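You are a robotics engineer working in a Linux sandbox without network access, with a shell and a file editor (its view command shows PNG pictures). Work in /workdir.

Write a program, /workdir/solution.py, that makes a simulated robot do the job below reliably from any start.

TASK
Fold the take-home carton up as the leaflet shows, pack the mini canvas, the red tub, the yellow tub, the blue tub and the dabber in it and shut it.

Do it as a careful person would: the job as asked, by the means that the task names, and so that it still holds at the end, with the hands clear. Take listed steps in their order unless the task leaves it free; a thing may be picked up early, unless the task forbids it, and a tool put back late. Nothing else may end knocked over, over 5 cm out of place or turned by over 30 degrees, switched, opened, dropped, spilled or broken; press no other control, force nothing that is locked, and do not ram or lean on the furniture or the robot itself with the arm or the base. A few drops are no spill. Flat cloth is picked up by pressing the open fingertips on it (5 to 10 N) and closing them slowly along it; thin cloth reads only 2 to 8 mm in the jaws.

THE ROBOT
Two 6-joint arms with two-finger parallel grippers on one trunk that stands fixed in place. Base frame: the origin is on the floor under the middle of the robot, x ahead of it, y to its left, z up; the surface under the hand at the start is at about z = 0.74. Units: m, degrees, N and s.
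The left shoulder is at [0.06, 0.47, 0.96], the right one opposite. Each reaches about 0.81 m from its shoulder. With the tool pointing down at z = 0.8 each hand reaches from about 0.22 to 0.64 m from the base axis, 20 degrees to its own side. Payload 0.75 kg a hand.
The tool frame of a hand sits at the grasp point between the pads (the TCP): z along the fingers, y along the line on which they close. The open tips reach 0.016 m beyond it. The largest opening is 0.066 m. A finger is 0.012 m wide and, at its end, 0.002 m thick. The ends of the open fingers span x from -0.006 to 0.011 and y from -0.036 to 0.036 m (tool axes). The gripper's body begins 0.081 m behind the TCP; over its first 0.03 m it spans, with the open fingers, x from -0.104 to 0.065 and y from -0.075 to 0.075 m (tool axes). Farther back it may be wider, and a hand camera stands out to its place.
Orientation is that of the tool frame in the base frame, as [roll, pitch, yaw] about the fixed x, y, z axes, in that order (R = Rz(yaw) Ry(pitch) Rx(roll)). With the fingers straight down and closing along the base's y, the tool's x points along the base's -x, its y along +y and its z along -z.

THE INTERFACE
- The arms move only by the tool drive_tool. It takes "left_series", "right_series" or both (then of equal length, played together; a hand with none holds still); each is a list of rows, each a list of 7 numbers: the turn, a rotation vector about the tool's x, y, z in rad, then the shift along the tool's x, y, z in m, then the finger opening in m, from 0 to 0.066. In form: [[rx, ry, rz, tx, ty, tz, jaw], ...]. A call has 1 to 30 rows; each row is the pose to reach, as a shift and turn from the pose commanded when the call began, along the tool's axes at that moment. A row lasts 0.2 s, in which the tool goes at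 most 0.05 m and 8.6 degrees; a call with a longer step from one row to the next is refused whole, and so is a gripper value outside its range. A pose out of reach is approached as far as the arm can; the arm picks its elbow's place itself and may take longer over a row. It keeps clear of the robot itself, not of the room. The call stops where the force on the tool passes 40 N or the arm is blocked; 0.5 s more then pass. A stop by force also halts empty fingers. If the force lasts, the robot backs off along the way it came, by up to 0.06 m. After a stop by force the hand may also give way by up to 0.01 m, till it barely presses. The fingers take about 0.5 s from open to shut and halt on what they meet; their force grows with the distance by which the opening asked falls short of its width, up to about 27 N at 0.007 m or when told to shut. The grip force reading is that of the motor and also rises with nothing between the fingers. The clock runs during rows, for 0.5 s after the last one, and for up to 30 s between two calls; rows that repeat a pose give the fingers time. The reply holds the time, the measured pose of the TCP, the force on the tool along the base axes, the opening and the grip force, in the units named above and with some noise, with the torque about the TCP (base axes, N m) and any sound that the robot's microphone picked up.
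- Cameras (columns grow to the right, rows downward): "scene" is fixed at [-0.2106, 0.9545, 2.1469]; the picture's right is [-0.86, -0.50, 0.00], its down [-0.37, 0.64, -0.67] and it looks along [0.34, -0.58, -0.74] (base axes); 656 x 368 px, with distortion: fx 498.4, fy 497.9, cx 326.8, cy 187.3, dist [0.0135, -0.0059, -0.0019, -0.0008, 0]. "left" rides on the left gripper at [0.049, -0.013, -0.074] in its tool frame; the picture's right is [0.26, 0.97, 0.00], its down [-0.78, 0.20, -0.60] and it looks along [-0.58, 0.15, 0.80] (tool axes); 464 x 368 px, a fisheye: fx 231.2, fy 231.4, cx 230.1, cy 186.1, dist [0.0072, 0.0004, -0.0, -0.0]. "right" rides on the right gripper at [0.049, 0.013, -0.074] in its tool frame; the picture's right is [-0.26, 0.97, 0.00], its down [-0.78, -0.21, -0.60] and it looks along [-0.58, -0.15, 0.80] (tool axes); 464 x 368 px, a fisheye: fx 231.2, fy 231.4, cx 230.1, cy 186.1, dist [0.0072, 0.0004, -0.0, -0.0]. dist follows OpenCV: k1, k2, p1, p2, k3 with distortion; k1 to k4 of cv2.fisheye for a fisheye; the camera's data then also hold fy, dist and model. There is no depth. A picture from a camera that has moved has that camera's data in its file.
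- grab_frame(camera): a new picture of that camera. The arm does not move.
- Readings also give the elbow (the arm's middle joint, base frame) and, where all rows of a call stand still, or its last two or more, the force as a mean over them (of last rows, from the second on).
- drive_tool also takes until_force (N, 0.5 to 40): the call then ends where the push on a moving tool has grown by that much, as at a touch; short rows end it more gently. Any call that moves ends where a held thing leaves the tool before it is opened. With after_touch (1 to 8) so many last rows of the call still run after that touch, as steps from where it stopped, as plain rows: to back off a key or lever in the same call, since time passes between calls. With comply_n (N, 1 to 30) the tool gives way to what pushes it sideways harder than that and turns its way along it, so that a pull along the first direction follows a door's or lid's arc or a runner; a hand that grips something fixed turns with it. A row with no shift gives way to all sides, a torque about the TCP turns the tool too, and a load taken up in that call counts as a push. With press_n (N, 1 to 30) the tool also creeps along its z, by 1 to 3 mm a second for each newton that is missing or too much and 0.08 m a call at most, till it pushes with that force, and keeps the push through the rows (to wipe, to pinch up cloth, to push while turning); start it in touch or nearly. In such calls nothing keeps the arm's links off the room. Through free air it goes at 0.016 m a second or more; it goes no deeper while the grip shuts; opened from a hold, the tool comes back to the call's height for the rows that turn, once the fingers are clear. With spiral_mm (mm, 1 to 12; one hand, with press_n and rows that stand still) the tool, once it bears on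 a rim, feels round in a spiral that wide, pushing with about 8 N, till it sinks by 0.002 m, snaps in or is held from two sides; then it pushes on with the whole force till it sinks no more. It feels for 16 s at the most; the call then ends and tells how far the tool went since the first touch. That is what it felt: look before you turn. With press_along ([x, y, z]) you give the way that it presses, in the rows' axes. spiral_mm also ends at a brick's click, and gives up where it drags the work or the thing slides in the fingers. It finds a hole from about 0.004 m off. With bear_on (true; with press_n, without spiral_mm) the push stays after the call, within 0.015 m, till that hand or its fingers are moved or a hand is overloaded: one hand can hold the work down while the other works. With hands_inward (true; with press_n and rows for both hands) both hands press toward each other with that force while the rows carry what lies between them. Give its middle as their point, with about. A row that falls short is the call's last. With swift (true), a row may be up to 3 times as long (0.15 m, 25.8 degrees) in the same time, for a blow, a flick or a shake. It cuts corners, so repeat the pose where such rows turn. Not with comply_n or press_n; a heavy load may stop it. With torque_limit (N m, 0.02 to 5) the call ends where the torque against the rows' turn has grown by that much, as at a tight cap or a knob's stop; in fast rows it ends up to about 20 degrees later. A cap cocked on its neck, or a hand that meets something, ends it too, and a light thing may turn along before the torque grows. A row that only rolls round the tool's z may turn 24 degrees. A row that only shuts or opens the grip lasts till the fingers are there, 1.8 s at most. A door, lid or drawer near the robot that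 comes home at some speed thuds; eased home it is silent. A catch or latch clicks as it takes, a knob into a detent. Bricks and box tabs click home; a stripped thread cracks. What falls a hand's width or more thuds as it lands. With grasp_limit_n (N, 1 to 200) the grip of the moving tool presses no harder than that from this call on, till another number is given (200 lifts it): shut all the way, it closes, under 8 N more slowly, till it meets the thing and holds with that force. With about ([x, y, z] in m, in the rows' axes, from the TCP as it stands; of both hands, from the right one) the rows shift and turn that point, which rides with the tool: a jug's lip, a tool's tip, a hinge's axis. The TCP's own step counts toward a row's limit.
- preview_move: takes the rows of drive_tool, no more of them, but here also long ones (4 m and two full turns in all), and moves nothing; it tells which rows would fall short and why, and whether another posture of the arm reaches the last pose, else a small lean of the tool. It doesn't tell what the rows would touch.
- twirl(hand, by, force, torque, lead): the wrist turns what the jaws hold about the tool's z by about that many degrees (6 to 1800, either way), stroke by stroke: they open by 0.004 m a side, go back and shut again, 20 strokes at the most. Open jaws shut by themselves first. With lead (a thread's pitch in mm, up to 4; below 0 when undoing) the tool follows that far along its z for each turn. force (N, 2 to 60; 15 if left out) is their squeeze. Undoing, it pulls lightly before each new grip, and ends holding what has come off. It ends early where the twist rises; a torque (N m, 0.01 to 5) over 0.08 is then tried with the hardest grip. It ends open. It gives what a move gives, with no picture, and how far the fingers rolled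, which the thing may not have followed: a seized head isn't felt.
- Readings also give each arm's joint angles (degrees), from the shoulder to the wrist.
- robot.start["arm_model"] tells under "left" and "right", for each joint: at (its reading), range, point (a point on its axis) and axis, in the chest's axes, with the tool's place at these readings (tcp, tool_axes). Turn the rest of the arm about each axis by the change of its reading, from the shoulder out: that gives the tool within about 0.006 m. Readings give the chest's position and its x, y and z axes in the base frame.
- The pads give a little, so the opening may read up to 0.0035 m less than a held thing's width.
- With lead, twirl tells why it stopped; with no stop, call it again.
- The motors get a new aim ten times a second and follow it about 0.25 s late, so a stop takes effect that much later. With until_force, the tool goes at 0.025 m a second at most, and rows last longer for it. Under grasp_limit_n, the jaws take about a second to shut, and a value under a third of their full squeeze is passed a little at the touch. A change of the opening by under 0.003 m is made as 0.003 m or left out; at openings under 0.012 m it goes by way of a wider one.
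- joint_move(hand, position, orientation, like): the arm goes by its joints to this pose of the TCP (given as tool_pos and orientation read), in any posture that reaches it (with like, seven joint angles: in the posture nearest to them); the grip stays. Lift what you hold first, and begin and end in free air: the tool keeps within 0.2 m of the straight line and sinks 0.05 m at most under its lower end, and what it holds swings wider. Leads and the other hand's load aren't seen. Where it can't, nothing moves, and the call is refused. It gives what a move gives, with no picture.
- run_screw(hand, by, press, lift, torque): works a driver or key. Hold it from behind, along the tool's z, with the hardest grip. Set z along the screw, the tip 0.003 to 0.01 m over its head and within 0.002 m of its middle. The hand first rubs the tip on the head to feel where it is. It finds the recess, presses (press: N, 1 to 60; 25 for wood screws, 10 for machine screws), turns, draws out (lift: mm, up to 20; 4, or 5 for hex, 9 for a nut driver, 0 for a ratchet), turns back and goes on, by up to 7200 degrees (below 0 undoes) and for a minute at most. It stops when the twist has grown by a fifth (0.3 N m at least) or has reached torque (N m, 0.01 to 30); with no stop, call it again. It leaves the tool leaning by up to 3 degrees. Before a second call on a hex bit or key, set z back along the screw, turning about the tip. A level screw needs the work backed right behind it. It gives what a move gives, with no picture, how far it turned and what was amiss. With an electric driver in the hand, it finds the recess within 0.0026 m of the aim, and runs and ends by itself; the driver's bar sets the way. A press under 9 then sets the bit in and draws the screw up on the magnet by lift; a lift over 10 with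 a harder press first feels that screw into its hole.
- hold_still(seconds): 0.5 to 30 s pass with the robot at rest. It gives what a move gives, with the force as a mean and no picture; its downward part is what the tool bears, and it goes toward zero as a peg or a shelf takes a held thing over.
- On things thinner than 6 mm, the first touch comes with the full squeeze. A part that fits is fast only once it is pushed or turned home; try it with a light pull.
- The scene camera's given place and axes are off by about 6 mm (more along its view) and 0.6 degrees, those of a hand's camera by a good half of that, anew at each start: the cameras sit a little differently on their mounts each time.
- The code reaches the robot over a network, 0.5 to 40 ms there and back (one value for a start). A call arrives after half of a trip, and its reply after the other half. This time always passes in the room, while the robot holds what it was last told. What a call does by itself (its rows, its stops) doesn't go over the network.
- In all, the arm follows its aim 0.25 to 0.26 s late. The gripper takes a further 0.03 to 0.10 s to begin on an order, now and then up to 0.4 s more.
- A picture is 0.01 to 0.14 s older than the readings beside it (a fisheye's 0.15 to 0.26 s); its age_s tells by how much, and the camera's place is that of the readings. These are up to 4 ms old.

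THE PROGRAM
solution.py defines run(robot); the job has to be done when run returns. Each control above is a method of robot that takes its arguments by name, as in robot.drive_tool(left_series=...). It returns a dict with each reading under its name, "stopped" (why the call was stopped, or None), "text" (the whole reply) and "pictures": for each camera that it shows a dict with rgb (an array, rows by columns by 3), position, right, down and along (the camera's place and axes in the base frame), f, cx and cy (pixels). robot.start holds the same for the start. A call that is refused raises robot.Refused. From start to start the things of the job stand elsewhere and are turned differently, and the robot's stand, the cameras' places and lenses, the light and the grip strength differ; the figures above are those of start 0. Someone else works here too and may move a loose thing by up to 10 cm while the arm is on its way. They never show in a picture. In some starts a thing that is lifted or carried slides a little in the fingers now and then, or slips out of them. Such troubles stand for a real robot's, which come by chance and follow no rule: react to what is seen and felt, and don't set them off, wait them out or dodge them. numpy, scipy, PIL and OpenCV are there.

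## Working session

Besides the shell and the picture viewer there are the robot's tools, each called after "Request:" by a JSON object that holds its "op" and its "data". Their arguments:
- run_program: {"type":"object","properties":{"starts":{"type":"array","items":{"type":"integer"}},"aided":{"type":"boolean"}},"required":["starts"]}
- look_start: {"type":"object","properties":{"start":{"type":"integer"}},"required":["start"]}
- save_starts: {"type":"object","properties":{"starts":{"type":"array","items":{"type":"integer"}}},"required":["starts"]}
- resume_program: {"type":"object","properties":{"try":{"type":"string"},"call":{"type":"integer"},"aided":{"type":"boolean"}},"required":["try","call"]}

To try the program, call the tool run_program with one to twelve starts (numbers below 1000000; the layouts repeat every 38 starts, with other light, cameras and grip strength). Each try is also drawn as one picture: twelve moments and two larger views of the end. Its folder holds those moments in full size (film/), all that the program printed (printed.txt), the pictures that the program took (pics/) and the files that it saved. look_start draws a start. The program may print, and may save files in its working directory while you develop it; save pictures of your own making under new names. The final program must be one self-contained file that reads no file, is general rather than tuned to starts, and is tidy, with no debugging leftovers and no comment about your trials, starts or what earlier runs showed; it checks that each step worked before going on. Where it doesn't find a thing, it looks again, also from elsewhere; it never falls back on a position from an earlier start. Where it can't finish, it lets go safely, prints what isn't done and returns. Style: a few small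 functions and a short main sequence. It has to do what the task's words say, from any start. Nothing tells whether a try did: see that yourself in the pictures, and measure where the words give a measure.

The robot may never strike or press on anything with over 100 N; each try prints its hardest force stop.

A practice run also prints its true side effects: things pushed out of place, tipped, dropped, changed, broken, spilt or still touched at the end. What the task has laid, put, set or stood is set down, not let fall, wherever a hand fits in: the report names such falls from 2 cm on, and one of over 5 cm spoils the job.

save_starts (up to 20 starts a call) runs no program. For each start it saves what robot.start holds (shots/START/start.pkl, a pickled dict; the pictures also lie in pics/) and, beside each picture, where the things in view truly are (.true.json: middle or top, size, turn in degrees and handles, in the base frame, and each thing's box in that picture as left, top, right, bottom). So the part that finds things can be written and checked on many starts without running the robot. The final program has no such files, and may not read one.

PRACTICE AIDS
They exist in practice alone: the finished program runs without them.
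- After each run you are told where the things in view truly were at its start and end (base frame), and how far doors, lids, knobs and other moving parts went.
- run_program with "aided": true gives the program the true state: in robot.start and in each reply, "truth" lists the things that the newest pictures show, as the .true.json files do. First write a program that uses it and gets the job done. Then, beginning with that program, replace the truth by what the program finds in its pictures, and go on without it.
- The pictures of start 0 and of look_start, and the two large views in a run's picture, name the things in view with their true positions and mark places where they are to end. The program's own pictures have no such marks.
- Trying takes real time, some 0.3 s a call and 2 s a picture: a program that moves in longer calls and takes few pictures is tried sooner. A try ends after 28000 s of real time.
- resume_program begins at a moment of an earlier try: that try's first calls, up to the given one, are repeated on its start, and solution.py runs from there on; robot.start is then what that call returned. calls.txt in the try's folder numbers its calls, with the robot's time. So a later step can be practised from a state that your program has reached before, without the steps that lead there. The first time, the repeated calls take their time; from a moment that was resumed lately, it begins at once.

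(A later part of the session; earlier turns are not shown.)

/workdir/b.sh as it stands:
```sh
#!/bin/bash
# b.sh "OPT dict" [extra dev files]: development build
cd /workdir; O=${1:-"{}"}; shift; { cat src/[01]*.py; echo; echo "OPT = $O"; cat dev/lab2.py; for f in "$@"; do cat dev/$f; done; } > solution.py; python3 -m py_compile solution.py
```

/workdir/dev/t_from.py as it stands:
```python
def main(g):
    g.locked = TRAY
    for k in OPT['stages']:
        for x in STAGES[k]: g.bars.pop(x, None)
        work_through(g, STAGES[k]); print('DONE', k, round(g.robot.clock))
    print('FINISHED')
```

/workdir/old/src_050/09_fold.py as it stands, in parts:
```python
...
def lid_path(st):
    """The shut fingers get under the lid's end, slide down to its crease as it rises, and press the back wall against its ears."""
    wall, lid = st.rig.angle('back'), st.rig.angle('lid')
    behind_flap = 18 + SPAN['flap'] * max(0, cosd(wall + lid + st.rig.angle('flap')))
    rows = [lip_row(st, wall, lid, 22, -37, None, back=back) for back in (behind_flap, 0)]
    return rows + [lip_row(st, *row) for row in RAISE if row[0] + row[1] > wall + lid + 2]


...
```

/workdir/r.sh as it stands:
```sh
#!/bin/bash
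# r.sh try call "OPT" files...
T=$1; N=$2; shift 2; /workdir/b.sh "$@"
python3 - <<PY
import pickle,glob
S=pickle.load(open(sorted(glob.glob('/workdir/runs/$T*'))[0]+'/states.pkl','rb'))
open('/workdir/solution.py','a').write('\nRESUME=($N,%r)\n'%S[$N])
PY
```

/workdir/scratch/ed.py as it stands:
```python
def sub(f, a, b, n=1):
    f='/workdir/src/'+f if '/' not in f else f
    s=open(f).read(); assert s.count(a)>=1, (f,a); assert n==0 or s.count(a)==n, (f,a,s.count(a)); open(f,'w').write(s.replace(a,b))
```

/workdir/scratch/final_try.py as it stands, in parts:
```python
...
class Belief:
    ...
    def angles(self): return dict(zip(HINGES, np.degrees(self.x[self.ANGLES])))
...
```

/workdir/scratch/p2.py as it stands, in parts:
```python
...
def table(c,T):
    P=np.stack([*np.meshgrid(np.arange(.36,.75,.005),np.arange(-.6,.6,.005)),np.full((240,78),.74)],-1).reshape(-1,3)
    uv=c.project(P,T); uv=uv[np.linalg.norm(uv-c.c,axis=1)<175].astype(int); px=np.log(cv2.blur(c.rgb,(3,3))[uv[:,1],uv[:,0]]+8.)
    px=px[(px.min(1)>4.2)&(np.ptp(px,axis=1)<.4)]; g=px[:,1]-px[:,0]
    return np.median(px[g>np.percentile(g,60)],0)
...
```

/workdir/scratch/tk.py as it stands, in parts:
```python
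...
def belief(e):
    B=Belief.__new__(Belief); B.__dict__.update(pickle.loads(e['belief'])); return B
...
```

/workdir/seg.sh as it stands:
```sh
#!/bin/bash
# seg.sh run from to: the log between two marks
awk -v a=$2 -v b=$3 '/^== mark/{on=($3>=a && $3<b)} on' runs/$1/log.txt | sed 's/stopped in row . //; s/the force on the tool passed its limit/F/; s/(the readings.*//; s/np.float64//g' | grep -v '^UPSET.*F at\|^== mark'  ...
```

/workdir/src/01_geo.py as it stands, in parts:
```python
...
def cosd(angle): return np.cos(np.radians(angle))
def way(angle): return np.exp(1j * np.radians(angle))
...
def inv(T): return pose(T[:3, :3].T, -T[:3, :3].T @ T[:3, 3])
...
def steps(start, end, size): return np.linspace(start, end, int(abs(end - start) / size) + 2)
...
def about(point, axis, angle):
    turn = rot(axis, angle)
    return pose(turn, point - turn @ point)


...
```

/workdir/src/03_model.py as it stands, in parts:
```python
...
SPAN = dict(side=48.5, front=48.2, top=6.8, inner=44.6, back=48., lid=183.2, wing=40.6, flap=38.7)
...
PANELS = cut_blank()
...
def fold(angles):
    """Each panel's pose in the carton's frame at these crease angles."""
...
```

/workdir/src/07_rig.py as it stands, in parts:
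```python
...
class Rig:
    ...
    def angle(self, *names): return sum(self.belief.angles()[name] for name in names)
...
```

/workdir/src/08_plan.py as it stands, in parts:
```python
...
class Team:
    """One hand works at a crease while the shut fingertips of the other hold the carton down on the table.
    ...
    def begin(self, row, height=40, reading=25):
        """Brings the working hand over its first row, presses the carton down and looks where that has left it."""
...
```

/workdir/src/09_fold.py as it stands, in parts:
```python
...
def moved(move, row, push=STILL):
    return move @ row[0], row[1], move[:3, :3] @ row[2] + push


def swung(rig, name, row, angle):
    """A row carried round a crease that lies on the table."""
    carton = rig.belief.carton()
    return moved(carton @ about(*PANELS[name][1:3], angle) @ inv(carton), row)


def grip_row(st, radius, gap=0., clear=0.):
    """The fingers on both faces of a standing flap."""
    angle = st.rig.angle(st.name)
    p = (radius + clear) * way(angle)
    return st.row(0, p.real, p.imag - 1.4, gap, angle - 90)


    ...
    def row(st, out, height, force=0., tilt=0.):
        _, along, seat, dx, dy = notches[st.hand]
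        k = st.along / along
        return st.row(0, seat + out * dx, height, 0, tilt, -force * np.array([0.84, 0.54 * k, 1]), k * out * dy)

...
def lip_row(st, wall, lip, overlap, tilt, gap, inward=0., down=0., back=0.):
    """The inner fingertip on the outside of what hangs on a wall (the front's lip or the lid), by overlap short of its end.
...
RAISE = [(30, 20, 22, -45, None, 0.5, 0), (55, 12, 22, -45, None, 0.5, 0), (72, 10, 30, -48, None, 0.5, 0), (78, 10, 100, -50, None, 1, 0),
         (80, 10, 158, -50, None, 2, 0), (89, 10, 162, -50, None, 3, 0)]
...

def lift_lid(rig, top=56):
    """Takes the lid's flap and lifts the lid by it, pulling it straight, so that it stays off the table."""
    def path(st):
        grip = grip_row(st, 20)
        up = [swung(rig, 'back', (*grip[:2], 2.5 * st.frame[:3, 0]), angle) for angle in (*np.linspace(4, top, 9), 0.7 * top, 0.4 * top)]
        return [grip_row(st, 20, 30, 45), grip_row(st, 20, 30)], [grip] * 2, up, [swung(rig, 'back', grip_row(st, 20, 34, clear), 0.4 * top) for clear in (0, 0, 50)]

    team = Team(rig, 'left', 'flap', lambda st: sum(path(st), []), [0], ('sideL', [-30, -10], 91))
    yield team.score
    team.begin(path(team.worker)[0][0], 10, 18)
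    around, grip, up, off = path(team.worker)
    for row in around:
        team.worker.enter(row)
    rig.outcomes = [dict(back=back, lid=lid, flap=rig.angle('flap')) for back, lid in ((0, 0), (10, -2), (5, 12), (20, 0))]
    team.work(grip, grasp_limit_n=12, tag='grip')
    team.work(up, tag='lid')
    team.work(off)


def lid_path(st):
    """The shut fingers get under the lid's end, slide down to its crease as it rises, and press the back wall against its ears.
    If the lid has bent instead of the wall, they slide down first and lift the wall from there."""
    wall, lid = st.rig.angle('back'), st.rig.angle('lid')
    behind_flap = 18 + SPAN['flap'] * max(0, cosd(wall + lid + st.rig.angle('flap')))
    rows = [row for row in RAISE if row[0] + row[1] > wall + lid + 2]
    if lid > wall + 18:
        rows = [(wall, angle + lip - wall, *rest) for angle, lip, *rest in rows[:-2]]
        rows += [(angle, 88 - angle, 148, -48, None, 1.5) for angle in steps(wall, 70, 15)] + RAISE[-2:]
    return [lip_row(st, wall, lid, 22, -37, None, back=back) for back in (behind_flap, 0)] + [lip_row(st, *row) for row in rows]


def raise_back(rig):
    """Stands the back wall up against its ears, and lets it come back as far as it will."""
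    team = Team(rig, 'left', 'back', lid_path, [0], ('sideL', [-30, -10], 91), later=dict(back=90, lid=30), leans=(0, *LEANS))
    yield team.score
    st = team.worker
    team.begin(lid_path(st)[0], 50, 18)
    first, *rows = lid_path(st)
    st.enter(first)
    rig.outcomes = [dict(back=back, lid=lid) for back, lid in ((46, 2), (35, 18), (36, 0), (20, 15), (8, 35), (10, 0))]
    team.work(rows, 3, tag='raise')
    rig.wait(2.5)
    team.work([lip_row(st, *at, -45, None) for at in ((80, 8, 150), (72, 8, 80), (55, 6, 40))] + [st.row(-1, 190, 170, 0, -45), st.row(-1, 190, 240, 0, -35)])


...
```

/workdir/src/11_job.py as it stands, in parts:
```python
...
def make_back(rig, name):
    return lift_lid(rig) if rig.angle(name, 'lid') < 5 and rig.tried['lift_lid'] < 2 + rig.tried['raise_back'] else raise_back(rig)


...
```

```bash
cd /workdir; W=200 ./seg.sh 053_start45 0 9999 | grep -v "sighted\|#.*\(low\|grip\|down\)"
```

```text
ACT back raise_back 10.3
 stances back l along 0 lean 0 tilt 0 side 1 score 14.3; sideL r along -30 lean -30 tilt 0 side -1 score 10.3;
 see 646 lr 0.77 0.72x192 0.77x330 inner-5 flap+5
 see 649 l 0.57 0.57x210 inner-5 flap+6 mm+8
 see 649 l 0.51 0.51x236 inner-5 flap+5 mm+12
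 #652 raise /1 | l [3 215 153] e[3 6 1] F[-0 1 -5] gap 0.0/23 | hold 22 | | [0.375, -0.072, 0.741] 4.0 0
 #653 raise /1 | l [-1 144 36] e[-1 -3 -3] F[-5 6 4] gap 0.0/23 | hold 21 | lid=79 | [0.375, -0.072, 0.741] 4.0 0
 #654 raise /1 | l [-0 134 69] e[-0 0 -0] F[-1 2 -5] gap 0.0/24 | hold 21 | back=6 lid=85 | [0.375, -0.072, 0.741] 4.0 0
 #655 raise /1 | l [2 109 73] e[3 3 -1] F[-5 9 4] gap 0.0/24 | hold 20 | back=10 lid=102 | [0.375, -0.072, 0.741] 4.0 0
 #656 raise /1 | l [3 95 70] e[3 -1 -0] F[-5 10 4] gap 0.0/24 | hold 18 | back=12 lid=111 wingR=101 | [0.375, -0.072, 0.741] 4.0 0
 see 662 lr 0.81 0.80x199 0.81x357 inner-4 flap+6
  -> 662 t=825 [ 0.38  -0.065] 4 back=9(nan)
ACT back raise_back 10.6
 stances back l along 0 lean 8 tilt 0 side 1 score 13.9; sideL r along -30 lean -30 tilt 0 side -1 score 10.6;
 see 665 lr 0.79 0.74x167 0.79x300 inner-5 flap+6
 see 669 l 0.52 0.52x179 inner-5 flap+5 mm+10
 see 669 l 0.59 0.59x181 inner-5 flap+5 mm+10
 #672 raise /1 | l [-2 165 163] e[3 -2 1] F[-6 5 2] gap 0.0/26 | hold 17 | lid=79 | [0.386, -0.066, 0.741] 4.0 0
 #673 raise /1 | l [-6 143 57] e[-1 -1 2] F[-1 2 -5] gap 0.0/26 | hold 16 | back=2 lid=83 | [0.386, -0.065, 0.741] 4.0 0
 #674 raise /1 | l [-7 124 80] e[-2 -1 2] F[-1 2 -4] gap 0.0/26 | hold 20 | back=4 lid=96 | [0.386, -0.065, 0.741] 4.0 0
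 #675 raise /1 | l [-2 96 70] e[3 0 -1] F[-3 9 3] gap 0.0/26 | hold 19 | back=10 lid=112 wingL=101 | [0.386, -0.065, 0.741] 4.0 0
 see 681 lr 0.74 0.68x192 0.74x354 inner-4 flap+5 mm+7
  -> 681 t=850 [ 0.378 -0.061] 6 back=29(nan) lid=22(nan) wingL=91(nan)
DONE 2 850
ACT mini canvas search 4
 see 684 lr 0.80 0.16x2 0.80x55 inner-4 lid-34 flap+5 wingL-5 mm+8
WRONG 684 {'lid': -34}
  -> 684 t=855 [ 0.379 -0.059] 5 lid=22(57)
ACT mini canvas pick 14.5
 pick mini canvas right lean 0 take 14.0 put 14.5
  -> 694 t=867 [ 0.379 -0.059] 5 lid=22(57)
ACT mini canvas place 4
 see 697 lr 0.64 0.00x0 0.64x95 top+4 inner-4 flap+5 bearL+4 mm+9
 see 697 lr 0.64 0.00x0 0.64x97 top+4 inner-4 flap+5 bearL+4 mm+10
  -> 703 t=876 [ 0.379 -0.058] 5 bearL=100(96)
ACT red tub pick 12.5
 pick red tub left lean -15 take 14.9 put 14.0
  -> 712 t=888 [ 0.379 -0.058] 5
ACT red tub place 4
 see 715 rl 0.88 0.80x54 0.88x164 top+4 inner-4 back+29 bearL+4
WRONG 715 {'back': 29}
  -> 721 t=898 [ 0.382 -0.061] 5 back=29(0)
ACT yellow tub pick 14.8
 pick yellow tub left lean 0 take 14.2 put 14.8
  -> 730 t=909 [ 0.382 -0.061] 5
ACT yellow tub place 4
 see 733 rl 0.75 0.77x57 0.75x219 top+4 back+28 lid-33 wingL-4
WRONG 733 {'back': 28, 'lid': -33}
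  -> 739 t=920 [ 0.383 -0.062] 5 back=28(0) lid=24(57)
ACT blue tub pick 5.0
 pick blue tub left lean -15 take 14.0 put 6.5
  -> 748 t=931 [ 0.383 -0.062] 5
ACT blue tub place 4
 see 751 rl 0.77 0.80x56 0.77x218 top+4 inner-4 back+28 lid-33 bearL+4
WRONG 751 {'back': 28, 'lid': -33}
  -> 757 t=942 [ 0.382 -0.061] 5 back=28(0) lid=24(57)
ACT dabber pick 13.7
 pick dabber right lean 0 take 14.9 put 13.7
  -> 766 t=953 [ 0.382 -0.061] 5 lid=24(57)
ACT dabber place 4
 see 769 lr 0.79 0.00x0 0.79x148 top+4 inner-4 bearL+4
  -> 775 t=962 [ 0.382 -0.063] 5
DONE 3 962
ACT lid shut 13.3
 stances front r along 0 lean 0 tilt 0 side -1 score 13.3; back l along 0 lean 0 tilt 0 side 1 score 13.7;
 see 778 rl 0.72 0.67x223 0.72x375 top+4 inner-4 lid-32 flap+5
WRONG 778 {'lid': -32}
 #783 swing | l [-2 133 196] e[-1 -1 -2] F[-5 6 1] gap 0.0/25 | hold 6 | lid=87 | [0.382, -0.065, 0.741] 4.0 0
 see 791 lr 0.79 0.73x173 0.79x317 top+4 lid-31 flap+8
WRONG 791 {'lid': -31}
  -> 791 t=980 [ 0.384 -0.062] 5 lid=27(57) flap=76(67)
ACT lid shut 12.4
 stances front r along 0 lean 8 tilt 0 side -1 score 12.4; back l along 0 lean 8 tilt 0 side 1 score 13.5;
 see 794 rl 0.80 0.79x202 0.80x366 inner-4 lid-30 flap+9
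WRONG 794 {'lid': -30}
 #799 swing | l [-6 131 199] e[-1 -4 -0] F[-6 7 1] gap 0.0/26 | hold 3 | lid=89 | [0.381, -0.065, 0.741] 4.0 0
 see 807 lr 0.82 0.80x164 0.82x298 top+4 lid-29 flap+11
WRONG 807 {'lid': -29}
  -> 807 t=998 [ 0.381 -0.062] 5 lid=28(57) flap=78(67)
ACT lid shut 12.3
 stances front r along 0 lean -8 tilt 0 side -1 score 12.3; back l along 0 lean 18 tilt 0 side 1 score 12.3;
 see 810 rl 0.75 0.74x283 0.75x419 lid-30 flap+11
WRONG 810 {'lid': -30}
 #815 swing | l [-6 137 198] e[-1 1 -1] F[-7 6 1] gap 0.0/23 | hold 4 | | [0.38, -0.064, 0.741] 4.0 0
 #816 swing | l [-4 94 74] e[0 -2 3] F[-6 8 5] gap 0.0/22 | hold 3 | back=4 lid=126 wingL=101 wingR=104 | [0.379, -0.065, 0.741] 5.0 0
 #817 swing | l [-4 83 80] e[1 -5 9] F[1 0 16] gap 63.2/0 | hold 3 | back=7 | [0.379, -0.065, 0.741] 5.0 0
 #818 swing | l [-3 66 77] e[2 -8 22] F[-9 11 28] gap 62.6/0 | hold 3 | back=28 | [0.379, -0.065, 0.741] 5.0 0
UPSET 819 the lid is blocked
 see 826 lr 0.76 0.71x111 0.76x260 top+4 lid-32 flap+8 mm+10
WRONG 826 {'lid': -32}
  -> 826 t=1020 [ 0.384 -0.057] 5 back=45(nan) lid=38(70) flap=75(67)
ACT lid shut 13.4
 stances front r along 0 lean 0 tilt 0 side -1 score 13.4; back l along 0 lean 0 tilt 0 side 1 score 14.3;
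 see 829 rl 0.68 0.68x295 0.45x72 top+4 lid-31 flap+7 wingR+6
WRONG 829 {'lid': -31}
 #833 swing | l [1 103 77] e[2 -3 4] F[1 2 5] gap 0.0/26 | hold 7 | back=11 lid=111 wingR=102 | [0.379, -0.066, 0.741] 5.0 0
 #834 swing | l [-4 66 90] e[-4 2 -2] F[-4 7 1] gap 0.0/26 | hold 5 | back=21 lid=118 | [0.378, -0.066, 0.741] 5.0 0
 #835 swing | l [-1 64 79] e[-1 -12 19] F[-7 9 20] gap 62.3/0 | hold 4 | back=23 lid=127 | [0.378, -0.066, 0.741] 5.0 0
UPSET 836 the lid is blocked
 see 843 lr 0.84 0.83x96 0.84x241 top+4 lid-34 flap+8 wingR+6
WRONG 843 {'lid': -34}
  -> 843 t=1040 [ 0.374 -0.061] 5 lid=38(72) flap=75(67) bearR=101(nan) wingR=103(96)
ACT lid shut 12.4
 stances front r along 0 lean 8 tilt 0 side -1 score 12.4; back l along 0 lean 8 tilt 0 side 1 score 13.6;
 see 846 rl 0.82 0.86x202 0.82x303 top+4 lid-34 flap+8 wingR+9
WRONG 846 {'lid': -34}
 #851 swing | l [-2 110 131] e[2 -2 -0] F[1 1 3] gap 0.0/26 | hold 6 | lid=94 wingL=95 wingR=96 | [0.378, -0.066, 0.741] 5.0 0
 #852 swing | l [-2 78 84] e[3 -1 0] F[-2 4 -3] gap 0.0/26 | hold 6 | back=21 lid=116 wingL=102 wingR=102 | [0.379, -0.068, 0.741] 5.0 0
 #853 swing | l [-6 79 75] e[-1 -3 9] F[-8 13 20] gap 63.2/0 | hold 7 | back=12 lid=127 bearL=167 | [0.378, -0.068, 0.741] 5.0 0
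 see 861 lr 0.85 0.83x90 0.85x211 top+4 lid-36 flap+8 wingR+9
WRONG 861 {'lid': -36}
  -> 861 t=1060 [ 0.379 -0.071] 6 lid=37(73) flap=75(67) wingR=106(96)
ACT lid shut 12.1
 stances front r along 0 lean -8 tilt 0 side -1 score 12.1; back l along 0 lean 18 tilt 0 side 1 score 12.4;
 see 864 rl 0.74 0.77x249 0.74x350 top+4 lid-36 flap+7 wingR+9
WRONG 864 {'lid': -36}
 #869 swing | l [-9 111 133] e[-4 -0 1] F[-4 5 2] gap 0.0/26 | hold 4 | lid=94 wingL=95 wingR=96 | [0.384, -0.075, 0.741] 5.0 0
 #870 swing | l [-8 78 84] e[-3 -1 -0] F[-7 9 4] gap 0.0/26 | hold 3 | back=20 lid=119 wingL=102 | [0.384, -0.078, 0.741] 6.0 0
 #871 swing | l [-6 77 79] e[-1 -5 12] F[-7 9 17] gap 62.6/0 | hold 3 | back=12 lid=127 wingR=102 | [0.384, -0.078, 0.741] 6.0 0
UPSET 872 the lid is blocked
 see 879 lr 0.85 0.82x73 0.85x206 top+4 lid-37 flap+7 wingR+9
WRONG 879 {'lid': -37}
  -> 879 t=1081 [ 0.38  -0.075] 6 lid=37(74) flap=74(67) wingR=106(96)
ACT lid shut 9.6
 stances front r along 0 lean -18 tilt 0 side -1 score 9.6; back l along 0 lean 8 tilt 0 side 1 score 13.6;
 see 882 rl 0.77 0.78x227 0.77x336 top+4 lid-37 flap+9 wingR+9
WRONG 882 {'lid': -37}
 #887 swing | l [-4 114 134] e[1 3 3] F[-0 1 4] gap 0.0/26 | hold 7 | lid=94 wingL=95 wingR=96 | [0.384, -0.077, 0.741] 6.0 0
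 #888 swing | l [-6 76 85] e[-1 -3 2] F[-3 7 1] gap 0.0/26 | hold 8 | back=20 lid=120 wingL=101 wingR=102 | [0.383, -0.08, 0.741] 7.0 0
 #889 swing | l [-5 75 82] e[-0 -6 16] F[-7 12 20] gap 63.2/0 | hold 8 | back=14 lid=127 | [0.383, -0.08, 0.741] 7.0 0
UPSET 890 the lid is blocked
 see 897 lr 0.84 0.78x47 0.84x182 top+4 lid-36 flap+10 wingR+9
WRONG 897 {'lid': -36}
  -> 897 t=1101 [ 0.38 -0.08] 8 lid=38(74) flap=76(67) wingR=106(96)
ACT lid shut 13.4
 stances front r along 0 lean 0 tilt 0 side -1 score 13.4; back l along 0 lean 8 tilt 0 side 1 score 13.6;
 see 900 rl 0.78 0.82x222 0.78x328 top+4 lid-35 flap+10 wingR+5
WRONG 900 {'lid': -35}
 #905 swing | l [-4 112 129] e[1 1 -2] F[-2 6 2] gap 0.0/25 | hold 4 | lid=93 wingL=95 wingR=96 | [0.384, -0.079, 0.741] 7.0 0
 #906 swing | l [-7 76 84] e[-3 -2 1] F[-5 9 3] gap 0.0/24 | hold 3 | back=18 lid=122 wingL=101 | [0.383, -0.08, 0.741] 7.0 0
 #907 swing | l [-6 72 84] e[-1 -9 17] F[-6 9 20] gap 62.3/0 | hold 3 | lid=127 wingR=102 | [0.383, -0.08, 0.741] 7.0 0
UPSET 908 the lid is blocked
 see 915 lr 0.85 0.83x31 0.85x172 top+4 lid-32 flap+10 sideL+4 wingR+5 mm+8
WRONG 915 {'lid': -32}
  -> 915 t=1122 [ 0.375 -0.083] 8 lid=42(74) flap=76(67) wingR=102(96)
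ACT lid shut 13.3
 stances front r along 0 lean 0 tilt 0 side -1 score 13.4; back l along 0 lean 8 tilt 0 side 1 score 13.3;
 see 918 rl 0.76 0.77x230 0.76x312 top+4 lid-35 flap+4 wingR+4
WRONG 918 {'lid': -35}
 #923 swing | l [-7 112 132] e[-3 1 -0] F[-4 6 3] gap 0.0/26 | hold 8 | lid=94 wingL=95 wingR=96 | [0.384, -0.082, 0.741] 8.0 0
 #924 swing | l [-5 75 84] e[-1 -3 1] F[-4 9 3] gap 0.0/26 | hold 6 | lid=122 wingL=101 wingR=102 | [0.384, -0.086, 0.741] 8.0 0
 #925 swing | l [-5 70 88] e[-0 -11 22] F[-6 10 22] gap 62.8/0 | hold 8 | back=14 lid=127 | [0.384, -0.086, 0.741] 8.0 0
UPSET 926 the lid is blocked
 see 933 lr 0.82 0.86x39 0.82x188 top+4 lid-37 flap+4 wingR+4 mm+8
WRONG 933 {'lid': -37}
  -> 933 t=1143 [ 0.377 -0.09 ] 10 lid=38(74) flap=70(67)
ACT lid shut 13.3
 stances front r along 0 lean 0 tilt 0 side -1 score 13.3; back l along 0 lean 8 tilt 0 side 1 score 13.6;
 see 936 rl 0.81 0.80x219 0.81x328 top+4 lid-33 flap-8 wingR+4
WRONG 936 {'lid': -33}
 #941 swing | l [0 106 79] e[4 0 5] F[-3 8 5] gap 0.0/26 | hold 9 | back=8 lid=114 | [0.385, -0.089, 0.741] 8.0 0
 #942 swing | l [-7 65 83] e[-2 4 -7] F[-5 10 4] gap 0.0/25 | hold 8 | back=24 lid=127 | [0.385, -0.089, 0.741] 9.0 0
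 #943 swing | l [-7 60 91] e[-1 -16 31] F[-7 10 24] gap 61.7/0 | hold 8 | | [0.385, -0.089, 0.741] 9.0 0
UPSET 944 the lid is blocked
 see 951 lr 0.78 0.85x32 0.78x193 top+4 lid-32 flap-8 wingR+4 mm+9
WRONG 951 {'lid': -32}
  -> 951 t=1163 [ 0.378 -0.095] 10 back=39(nan) lid=42(74) flap=59(67)
```

```bash
cd /workdir; for s in 38 41 42 43 46 50 52 53 57 40; do echo "== $s"; awk '/^DONE 1/{on=1} /^DONE 2/{on=0} on' runs/050_start$s/log.txt | grep -E "^ #|^ACT|^  ->" | sed 's/ | \[0\.[0-9]*, .*//; s/ | hold [0-9]*//; s/gap [0-9./]* //; s/ e\[[^]]*\]//' | cut -c1-100 | tr '\n' ' ' | cut -c1-900; echo; done
```

```text
== 38
  -> 688 t=826 [ 0.388 -0.087] -1 top=90(81) inner=90(98) ACT back lift_lid 4.3  #702 grip /1 | l [4 331 20] F[-3 1 2] |  #703 lid /1 | l [4 317 106] F[9 -6 -3] | lid=5 flap=72   -> 708 t=847 [ 0.396 -0.083] -1 top=89(81) inner=89(98) back=7(nan) ACT back raise_back 3.1  #718 raise /1 | l [-2 188 182] F[-0 2 -4] | lid=16  #719 raise /1 | l [-1 105 69] F[-4 6 4] | back=78 lid=8  #720 raise /1 | l [-2 91 69] F[-4 8 3] | back=90   -> 726 t=871 [ 0.393 -0.078] -2 top=90(81) inner=89(98) back=33(nan) lid=5(nan) flap=74(70) 

== 41
  -> 542 t=678 [ 0.449 -0.087] -10 top=90(84) ACT back lift_lid 5.0  #552 grip /4 | l [2 332 18] F[-1 -2 0] | flap=67  #553 lid /4 | l [4 310 108] F[11 -6 -4] | lid=2   -> 558 t=696 [ 0.448 -0.082] -11 inner=89(95) back=6(nan) ACT back raise_back 6.2  #566 raise /4 | l [-5 190 189] F[1 1 -5] | lid=12 flap=65  #567 raise /4 | l [-2 100 74] F[-10  6  4] | back=85 lid=6  #568 raise /5 | l [2 92 74] F[-10  9  4] | back=91 lid=9   -> 574 t=718 [ 0.442 -0.079] -11 top=91(84) back=34(nan) 

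== 42
ACT back lift_lid 3.0  #558 grip /4 | l [8 335 20] F[-2 3 3] |  #559 lid /4 | l [1 310 112] F[6 -9 -4] | lid=2 flap=64   -> 564 t=699 [ 0.438 -0.078] 9 top=89(82) inner=89(97) back=6(nan) ACT back raise_back 5.8  #572 raise /4 | l [5 192 187] F[-5 7 -0] | lid=12 flap=66  #573 raise /5 | l [0 104 76] F[-5 9 4] | back=81 lid=6  #574 raise /7 | l [-1 93 72] F[-6 10 4] | back=90   -> 580 t=721 [ 0.436 -0.074] 8 top=90(82) inner=90(97) back=30(nan) lid=4(nan) 

== 43
  -> 576 t=711 [ 0.38  -0.109] -1 top=89(82) inner=89(97) flap=76(nan)   -> 586 t=726 [ 0.399 -0.09 ] -10 top=90(82) inner=90(97) ACT back lift_lid 5.2  #600 grip /0 | l [13 358 23] F[5 16 12] | flap=32  #602 lid /0 | l [5 317 111] F[8 -4 -3] | flap=48   -> 607 t=752 [ 0.409 -0.085] -10 top=89(82) inner=89(97) flap=57(48) ACT back lift_lid 10.6  #617 grip /4 | l [5 339 19] F[-2 2 5] | flap=52  #618 lid /4 | l [6 316 111] F[1 -4 2] | lid=2   -> 623 t=774 [ 0.409 -0.081] -11 top=89(82) inner=89(97) back=7(nan) ACT back raise_back 9.2  #632 raise /8 | l [1 192 186] F[0 0 -5] | lid=12 flap=62  #633 raise /9 | l [1 105 70] F[-7 5 4] | back=81 lid=5  #634 raise /9 | l [0 93 71] F[-9 8 3] | back=91 lid=8   -> 640 t=799 [ 0.402 -0.071] -11 top=89(82) inner=89(97) back=37(nan) 

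== 46
  -> 578 t=722 [ 0.385 -0.085] 0 top=90(80) inner=90(99) ACT back lift_lid 9.3  #588 grip /4 | l [4 334 19] F[-0 0 3] |  #589 lid /4 | l [4 311 112] F[8 -8 -4] | lid=2 flap=65   -> 594 t=740 [ 0.391 -0.083] 0 top=89(80) inner=89(99) back=9(nan) flap=62(65) ACT back raise_back 5.0  #602 raise /4 | l [-1 192 190] F[-3 3 -4] | lid=12 flap=68  #603 raise /4 | l [-1 107 70] F[-3 6 4] | back=81 lid=5  #604 raise /4 | l [-0 93 71] F[-7 9 4] | back=91 lid=8   -> 610 t=766 [ 0.403 -0.075] -1 top=90(80) inner=90(99) back=35(nan) flap=71(68) 

== 50
  -> 541 t=668 [ 0.389 -0.088] -1 top=90(80) inner=90(99) ACT back lift_lid 7.8  #550 grip /4 | l [8 334 20] F[-3 3 4] | inner=99  #551 lid /4 | l [4 310 113] F[9 -9 -3] | lid=2 flap=65   -> 556 t=685 [ 0.393 -0.086] 0 top=89(80) inner=89(99) back=6(nan) ACT back raise_back 4.7  #564 raise /4 | l [-0 191 189] F[-3 3 -3] | lid=12 flap=68  #565 raise /5 | l [-2 105 69] F[-5 8 4] | back=82 lid=6  #566 raise /6 | l [1 92 72] F[-6 10 4] | back=91 lid=9   -> 572 t=710 [ 0.396 -0.085] -1 front=91(90) top=89(80) inner=89(99) back=32(nan) 

== 52
  -> 499 t=611 [ 0.383 -0.083] -1 top=89(82) inner=89(97) ACT back lift_lid 9.8   -> 510 t=622 [ 0.384 -0.087] -1 top=90(82) inner=90(97) ACT back lift_lid 10.8   -> 521 t=634 [ 0.389 -0.087] -1 top=90(82) inner=90(97) ACT back raise_back 2.4   -> 539 t=653 [ 0.391 -0.081] -1 ACT back lift_lid 11.5  #553 grip /0 | l [7 335 20] F[-0 1 2] | top=87 inner=92  #554 lid /0 | l [2 316 102] F[9 -7 -5] | lid=6   -> 559 t=678 [ 0.402 -0.079] 0 back=7(nan) wingR=93(nan) ACT back raise_back 6.8  #569 raise /1 | l [6 188 191] F[-2 3 -4] | lid=18  #570 raise /1 | l [2 106 69] F[-3 5 3] | back=77 lid=10  #571 raise /1 | l [2 92 70] F[-6 8 3] | back=89   -> 577 t=702 [ 0.415 -0.077] 0 back=24(nan) lid=17(nan) 

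== 53
  -> 549 t=683 [ 0.386 -0.088] 1 top=90(81) inner=91(98) ACT back lift_lid 6.8   -> 560 t=694 [ 0.391 -0.097] 1 top=89(81) inner=89(98) ACT back lift_lid 7.6  #574 grip /0 | l [6 335 18] F[-3 3 2] |  #575 lid /0 | l [0 316 101] F[8 -9 -5] | lid=2   -> 580 t=716 [ 0.4   -0.085] 2 top=90(81) inner=90(98) back=7(nan) ACT back raise_back 2.4   -> 595 t=734 [ 0.402 -0.086] 2 flap=64(70) ACT back raise_back 1.9   -> 611 t=752 [ 0.404 -0.085] 1 front=92(89) flap=63(70) ACT back raise_back 2.6  #621 raise /1 | l [-8 191 181] F[-4 2 -3] | top=87 inner=92 lid=12  #622 raise /1 | l [-5 106 70] F[-6 7 4] | back=86 lid=5  #623 raise /1 | l [-3 99 69] F[-7 12 4] | back=91 lid=9   -> 629 t=777 [ 0.419 -0.071] 0 back=31(nan) lid=6(nan) 

== 57
  -> 520 t=643 [ 0.382 -0.088] -1 top=89(81) inner=89(98) ACT back lift_lid 10.0  #530 grip /6 | l [7 334 19] F[-5 3 -0] |  #531 lid /6 | l [3 309 114] F[8 -8 -4] | lid=2 flap=64   -> 536 t=662 [ 0.388 -0.084] 0 top=89(81) inner=89(98) back=8(nan) ACT back raise_back 5.3  #544 raise /4 | l [-3 193 188] F[-4 3 -4] | lid=12 flap=68  #545 raise /6 | l [-3 105 74] F[-3 6 4] | back=80 lid=6  #546 raise /6 | l [-2 91 72] F[-7 8 4] | back=91   -> 552 t=688 [ 0.4   -0.083] -1 top=89(81) inner=89(98) back=34(nan) flap=72(68) 

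== 40
  -> 663 t=815 [ 0.381 -0.088] -1 top=91(80) inner=91(100) wingR=95(nan) ACT back lift_lid 9.3  #674 grip /7 | l [5 335 20] F[1 -1 2] | flap=66  #675 lid /7 | l [5 310 111] F[8 -6 -4] | lid=2   -> 680 t=835 [ 0.391 -0.088] 0 top=89(80) inner=89(100) back=9(nan) ACT back raise_back 5.5  #691 raise /9 | l [-6 193 191] F[-4 3 -3] | top=81 lid=12 flap=68  #692 raise /9 | l [-0 106 69] F[-5 7 4] | back=83 lid=5  #693 raise /9 | l [4 94 72] F[-8 11 4] | back=91 lid=12   -> 699 t=862 [ 0.397 -0.083] -1 top=89(81) inner=89(98) back=35(nan) 
```

```bash
cd /workdir; ./r.sh 050_start45 603 "dict(log=1,stages=[2],until=900)" t_from.py
```

```text
(no output)
```

Request:
{"op": "resume_program", "data": {"try": "050_start45", "call": 603, "aided": true}}

```text
start 45: the program ran to its end; ended at 808 s after 37 calls; force stops 0; side effects: none; picture: runs/054_start45/film.png
truly, at the start (base frame, m): take-home carton middle [0.465, -0.055, 0.741], turned 29.0 degrees; mini canvas middle [0.42, -0.318, 0.754], turned 60.0 degrees; take-home carton inside top [0.464, -0.053, 0.743], turned 29.0 degrees; red tub middle [0.566, 0.543, 0.756], turned 127.0 degrees; yellow tub middle [0.508, 0.499, 0.756], turned 167.0 degrees; blue tub middle [0.451, 0.455, 0.756], turned -153.0 degrees; dabber middle [0.518, -0.379, 0.754], turned 150.0 degrees; take-home carton left side middle [0.364, -0.111, 0.741], turned to 0.0 degrees (shut 90.0, open 0.0); take-home carton left back ear middle [0.305, -0.007, 0.741], turned to 0.0 degrees (shut 90.0, open 0.0); take-home carton back wall middle [0.406, 0.05, 0.741], turned to -0.0 degrees (shut 90.0, open 0.0); take-home carton left front ear middle [0.424, -0.218, 0.741], turned to -0.0 degrees (shut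 90.0, open 0.0); take-home carton front wall middle [0.524, -0.16, 0.741], turned to -0.0 degrees (shut 90.0, open 0.0); take-home carton left lid wing middle [0.255, 0.102, 0.741], turned to 0.0 degrees (shut 90.0, open 0.0); take-home carton wall top middle [0.537, -0.184, 0.741], turned to -0.0 degrees (shut 90.0, open 0.0); take-home carton right lid wing middle [0.44, 0.206, 0.741], turned to 0.0 degrees (shut 90.0, open 0.0); tub board middle [0.507, 0.488, 0.749], turned 127.0 degrees
truly, at the end (base frame, m): take-home carton middle [0.385, -0.084, 0.741], turned 0.0 degrees; mini canvas middle [0.416, -0.326, 0.754], turned 64.0 degrees; take-home carton inside top [0.385, -0.082, 0.743], turned 0.0 degrees; red tub middle [0.566, 0.543, 0.756], turned 127.0 degrees; yellow tub middle [0.508, 0.499, 0.756], turned 167.0 degrees; blue tub middle [0.451, 0.455, 0.756], turned -153.0 degrees; dabber middle [0.517, -0.381, 0.754], turned 154.0 degrees; take-home carton lid flap middle [0.385, 0.203, 0.887], turned to 67.0 degrees (shut 90.0, open 0.0); take-home carton wall top middle [0.385, -0.177, 0.79], turned to 85.1 degrees (shut 90.0, open 0.0); take-home carton left front ear middle [0.322, -0.177, 0.766], turned to 89.6 degrees (shut 90.0, open 0.0); take-home carton front wall middle [0.385, -0.18, 0.766], turned to 89.4 degrees (shut 90.0, open 0.0); take-home carton left lid wing middle [0.299, 0.122, 0.836], turned to 95.0 degrees (shut 90.0, open 0.0); canvas board middle [0.469, -0.353, 0.749], turned 64.0 degrees; take-home carton inner wall middle [0.385, -0.173, 0.766], turned to 94.0 degrees (shut 90.0, open 0.0); take-home carton lid middle [0.385, 0.13, 0.818], turned to -0.8 degrees (shut 90.0, open 0.0); take-home carton right lid wing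 middle [0.469, 0.122, 0.836], turned to 96.5 degrees (shut 90.0, open 0.0)
truly, parts that move: take-home carton left side turns from 90 (shut) to 0 (open) degrees: 0 at the start, 0 to 142.3 on the way, 89 at the end; take-home carton left back ear turns from 90 (shut) to 0 (open) degrees: 0 at the start, -16.9 to 172 on the way, 96.5 at the end; take-home carton back wall turns from 90 (shut) to 0 (open) degrees: -0 at the start, -0.3 to 90.9 on the way, 90.9 at the end; take-home carton left front ear turns from 90 (shut) to 0 (open) degrees: -0 at the start, -16.9 to 140.5 on the way, 89.6 at the end; take-home carton front wall turns from 90 (shut) to 0 (open) degrees: -0 at the start, -0 to 93.6 on the way, 89.4 at the end; take-home carton left lid wing turns from 90 (shut) to 0 (open) degrees: 0 at the start, 0 to 172 on the way, 95 at the end; take-home carton wall top turns from 90 (shut) to 0 (open) degrees: -0 at the start, -0.4 to 98.4 on the way, 85.1 at the end; take-home carton right lid wing turns from 90 (shut) to 0 (open) degrees: 0 at the start, 0 to 172 on the way, 96.5 at the end
```

```bash
cd /workdir; W=200 ./seg.sh 054_start45 0 9999 | grep -v "sighted\|#.*\(low\|down\)"
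```

```text
ACT back lift_lid 9.7
 stances flap l along 0 lean -8 tilt 0 side 1 score 9.7; sideL r along -30 lean 0 tilt 0 side 1 score 14.8;
 see 606 lr 0.85 0.83x133 0.85x371 top+5 inner-4
 see 609 l 0.83 0.83x134 top+5 inner-4 mm+7
 #614 grip /9 | l [2 335 18] e[-3 -1 -2] F[0 -0 3] gap 2.3/14 | hold 17 | top=85 inner=94 flap=65 | [0.379, -0.085, 0.741] 0.0 0
 #615 lid /9 | l [1 309 112] e[-4 -2 2] F[6 -9 -5] gap 2.3/13 | hold 17 | lid=2 | [0.379, -0.084, 0.741] 1.0 0
 see 620 lr 0.83 0.90x150 0.83x419 top+5 inner-4 mm+8
  -> 620 t=776 [ 0.387 -0.083] 0 back=9(nan) flap=61(64)
ACT back raise_back 9.6
 stances back l along 0 lean -8 tilt 0 side 1 score 10.4; sideL r along -30 lean -30 tilt 0 side -1 score 9.6;
 see 623 lr 0.79 0.82x161 0.79x317 top+5 inner-4 mm+9
 see 627 l 0.83 0.83x155 top+5 inner-4 mm+10
 #630 raise /10 | l [8 190 190] e[2 1 1] F[-4 4 -3] gap 0.0/25 | hold 19 | lid=12 flap=67 | [0.382, -0.084, 0.741] 0.0 0
 #631 raise /10 | l [3 108 73] e[-1 1 -1] F[-2 4 4] gap 0.0/25 | hold 21 | back=81 lid=6 | [0.382, -0.084, 0.741] 0.0 0
 #632 raise /10 | l [5 95 70] e[-0 -1 -1] F[-6 11 4] gap 0.0/26 | hold 18 | back=91 lid=9 | [0.382, -0.084, 0.741] 0.0 0
 see 638 lr 0.81 0.82x214 0.81x401 top+4 inner-5
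  -> 638 t=804 [ 0.388 -0.079] 0 back=36(nan) flap=68(67)
DONE 2 804
FINISHED
```

```bash
cd /workdir; grep -n "swung" src/*.py; cat > scratch/e.py <<'E'
import sys; sys.path.insert(0,'scratch')
from ed import sub
sub('09_fold.py', '''def swung(rig, name, row, angle):
    """A row carried round a crease that lies on the table."""
    carton = rig.belief.carton()
    return moved(carton @ about(*PANELS[name][1:3], angle) @ inv(carton), row)


''', '')
sub('09_fold.py', '''def lift_lid(rig, top=56):
    """Takes the lid's flap and lifts the lid by it, pulling it straight, so that it stays off the table."""
    def path(st):
        grip = grip_row(st, 20)
        up = [swung(rig, 'back', (*grip[:2], 2.5 * st.frame[:3, 0]), angle) for angle in (*np.linspace(4, top, 9), 0.7 * top, 0.4 * top)]
        return [grip_row(st, 20, 30, 45), grip_row(st, 20, 30)], [grip] * 2, up, [swung(rig, 'back', grip_row(st, 20, 34, clear), 0.4 * top) for clear in (0, 0, 50)]

    team = Team(rig, 'left', 'flap', lambda st: sum(path(st), []), [0], ('sideL', [-30, -10], 91))
    yield team.score
    team.begin(path(team.worker)[0][0], 10, 18)
''', '''def lift_lid(rig):
    """Takes the lid's flap and lifts the lid by it, pulling it straight, so that the back wall's crease is the one to give way."""
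    def path(st):
        carton, now = rig.belief.carton(), (rig.angle('back'), rig.angle('lid'))
        flat = inv(carton @ fold(rig.belief.angles())['lid'])
        def at(row, back, lid=0.): return moved(carton @ fold(dict(back=back, lid=lid))['lid'] @ flat, row)
        grip, pull = grip_row(st, 20), (2.5 + bent / 10) * st.frame[:3, 0]
        up = [at((*grip[:2], pull), *angles) for angles in (*np.linspace(now, (56 + bent / 4, 0), 10)[1:], [39], [22])]
        return [grip_row(st, 20, 30, 45), grip_row(st, 20, 30)], [grip] * 2, up, [at(grip_row(st, 20, 34, clear), 22) for clear in (0, 0, 50)]

    bent = max(0, rig.angle('lid'))
    team = Team(rig, 'left', 'flap', lambda st: sum(path(st), []), [0], ('sideL', [-30, -10], 91))
    yield team.score
    team.begin(path(team.worker)[0][0], 10, 18 + bent / 8)
''')
sub('09_fold.py', '''for back, lid in ((0, 0), (10, -2), (5, 12), (20, 0))]''', '''for back, lid in ((0, bent), (10, -2), (5, 12), (20, bent / 2))]''')
sub('09_fold.py', '''(20, 15), (8, 35), (10, 0))]''', '''(20, 15), (8, 35), (0, 55), (10, 0))]''')
sub('09_fold.py', '''    """The shut fingers get under the lid's end, slide down to its crease as it rises, and press the back wall against its ears.
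    If the lid has bent instead of the wall, they slide down first and lift the wall from there."""
    wall, lid = st.rig.angle('back'), st.rig.angle('lid')
    behind_flap = 18 + SPAN['flap'] * max(0, cosd(wall + lid + st.rig.angle('flap')))
    rows = [row for row in RAISE if row[0] + row[1] > wall + lid + 2]
    if lid > wall + 18:
        rows = [(wall, angle + lip - wall, *rest) for angle, lip, *rest in rows[:-2]]
        rows += [(angle, 88 - angle, 148, -48, None, 1.5) for angle in steps(wall, 70, 15)] + RAISE[-2:]
    return [lip_row(st, wall, lid, 22, -37, None, back=back) for back in (behind_flap, 0)] + [lip_row(st, *row) for row in rows]
''', '''    """The shut fingers get under the lid's end, slide down to its crease as it rises, and press the back wall against its ears."""
    wall, lid = st.rig.angle('back'), st.rig.angle('lid')
    behind_flap = 18 + SPAN['flap'] * max(0, cosd(wall + lid + st.rig.angle('flap')))
    rows = [lip_row(st, wall, lid, 22, -37, None, back=back) for back in (behind_flap, 0)]
    return rows + [lip_row(st, *row) for row in RAISE if row[0] + row[1] > wall + lid + 2]
''')
sub('11_job.py', '''    return lift_lid(rig) if rig.angle(name, 'lid') < 5 and rig.tried['lift_lid'] < 2 + rig.tried['raise_back'] else raise_back(rig)
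''', '''    more_lifts = rig.tried['lift_lid'] - rig.tried['raise_back']
    return lift_lid(rig) if more_lifts < 1 or more_lifts < 3 and rig.angle(name, 'lid') < 5 else raise_back(rig)
''')
E
python3 scratch/e.py; ./r.sh 050_start45 643 "dict(log=1,stages=[2,4],until=1000)" t_from.py
```

```text
src/09_fold.py:26:def swung(rig, name, row, angle):
src/09_fold.py:357:        up = [swung(rig, 'back', (*grip[:2], 2.5 * st.frame[:3, 0]), angle) for angle in (*np.linspace(4, top, 9), 0.7 * top, 0.4 * top)]
src/09_fold.py:358:        return [grip_row(st, 20, 30, 45), grip_row(st, 20, 30)], [grip] * 2, up, [swung(rig, 'back', grip_row(st, 20, 34, clear), 0.4 * top) for clear in (0, 0, 50)]
```

Request:
{"op": "resume_program", "data": {"try": "050_start45", "call": 643, "aided": true}}

```text
start 45: the program ran to its end; ended at 1009 s after 177 calls; force stops 2, the hardest at 44 N; side effects: th box is still touched; picture: runs/055_start45/film.png
truly, at the start (base frame, m): take-home carton middle [0.465, -0.055, 0.741], turned 29.0 degrees; mini canvas middle [0.42, -0.318, 0.754], turned 60.0 degrees; take-home carton inside top [0.464, -0.053, 0.743], turned 29.0 degrees; red tub middle [0.566, 0.543, 0.756], turned 127.0 degrees; yellow tub middle [0.508, 0.499, 0.756], turned 167.0 degrees; blue tub middle [0.451, 0.455, 0.756], turned -153.0 degrees; dabber middle [0.518, -0.379, 0.754], turned 150.0 degrees; take-home carton left side middle [0.364, -0.111, 0.741], turned to 0.0 degrees (shut 90.0, open 0.0); take-home carton left back ear middle [0.305, -0.007, 0.741], turned to 0.0 degrees (shut 90.0, open 0.0); take-home carton back wall middle [0.406, 0.05, 0.741], turned to -0.0 degrees (shut 90.0, open 0.0); take-home carton left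 front ear middle [0.424, -0.218, 0.741], turned to -0.0 degrees (shut 90.0, open 0.0); take-home carton front wall middle [0.524, -0.16, 0.741], turned to -0.0 degrees (shut 90.0, open 0.0); take-home carton left lid wing middle [0.255, 0.102, 0.741], turned to 0.0 degrees (shut 90.0, open 0.0); take-home carton wall top middle [0.537, -0.184, 0.741], turned to -0.0 degrees (shut 90.0, open 0.0); take-home carton right lid wing middle [0.44, 0.206, 0.741], turned to 0.0 degrees (shut 90.0, open 0.0); tub board middle [0.507, 0.488, 0.749], turned 127.0 degrees
truly, at the end (base frame, m): take-home carton middle [0.259, -0.321, 0.817], turned -28.0 degrees; mini canvas middle [0.423, -0.323, 0.754], turned 62.0 degrees; take-home carton inside top [0.26, -0.319, 0.817], turned -28.0 degrees; red tub middle [0.566, 0.543, 0.756], turned 127.0 degrees; yellow tub middle [0.508, 0.499, 0.756], turned 167.0 degrees; blue tub middle [0.451, 0.455, 0.756], turned -153.0 degrees; dabber middle [0.522, -0.382, 0.754], turned 152.0 degrees; take-home carton wall top middle [0.241, -0.375, 0.906], turned to 79.9 degrees (shut 90.0, open 0.0); take-home carton inner wall middle [0.235, -0.381, 0.884], turned to 99.1 degrees (shut 90.0, open 0.0); take-home carton front wall middle [0.232, -0.387, 0.886], turned to 89.5 degrees (shut 90.0, open 0.0); take-home carton right side middle [0.347, -0.354, 0.827], turned to 89.7 degrees (shut 90.0, open 0.0); take-home carton right back ear middle [0.355, -0.272, 0.785], turned to 100.1 degrees (shut 90.0, open 0.0); take-home carton left side middle [0.187, -0.268, 0.848], turned to 89.7 degrees (shut 90.0, open 0.0); take-home carton left back ear middle [0.241, -0.211, 0.8], turned to 100.3 degrees (shut 90.0, open 0.0); take-home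 carton back wall middle [0.303, -0.224, 0.76], turned to 10.7 degrees (shut 90.0, open 0.0); take-home carton right lid wing middle [0.427, -0.188, 0.811], turned to 96.4 degrees (shut 90.0, open 0.0)
truly, parts that move: take-home carton left side turns from 90 (shut) to 0 (open) degrees: 0 at the start, 0 to 89.7 on the way, 89.7 at the end; take-home carton left back ear turns from 90 (shut) to 0 (open) degrees: 0 at the start, 0 to 172 on the way, 100.3 at the end; take-home carton back wall turns from 90 (shut) to 0 (open) degrees: -0 at the start, -0.2 to 35 on the way, 10.7 at the end; take-home carton left front ear turns from 90 (shut) to 0 (open) degrees: -0 at the start, -0 to 89.9 on the way, 89.6 at the end; take-home carton front wall turns from 90 (shut) to 0 (open) degrees: -0 at the start, -0 to 90.7 on the way, 89.5 at the end; take-home carton left lid wing turns from 90 (shut) to 0 (open) degrees: 0 at the start, 0 to 116.5 on the way, 94.9 at the end; take-home carton wall top turns from 90 (shut) to 0 (open) degrees: -0 at the start, -0 to 93.8 on the way, 79.9 at the end; take-home carton right lid wing turns from 90 (shut) to 0 (open) degrees: 0 at the start, 0 to 116.5 on the way, 96.4 at the end
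```

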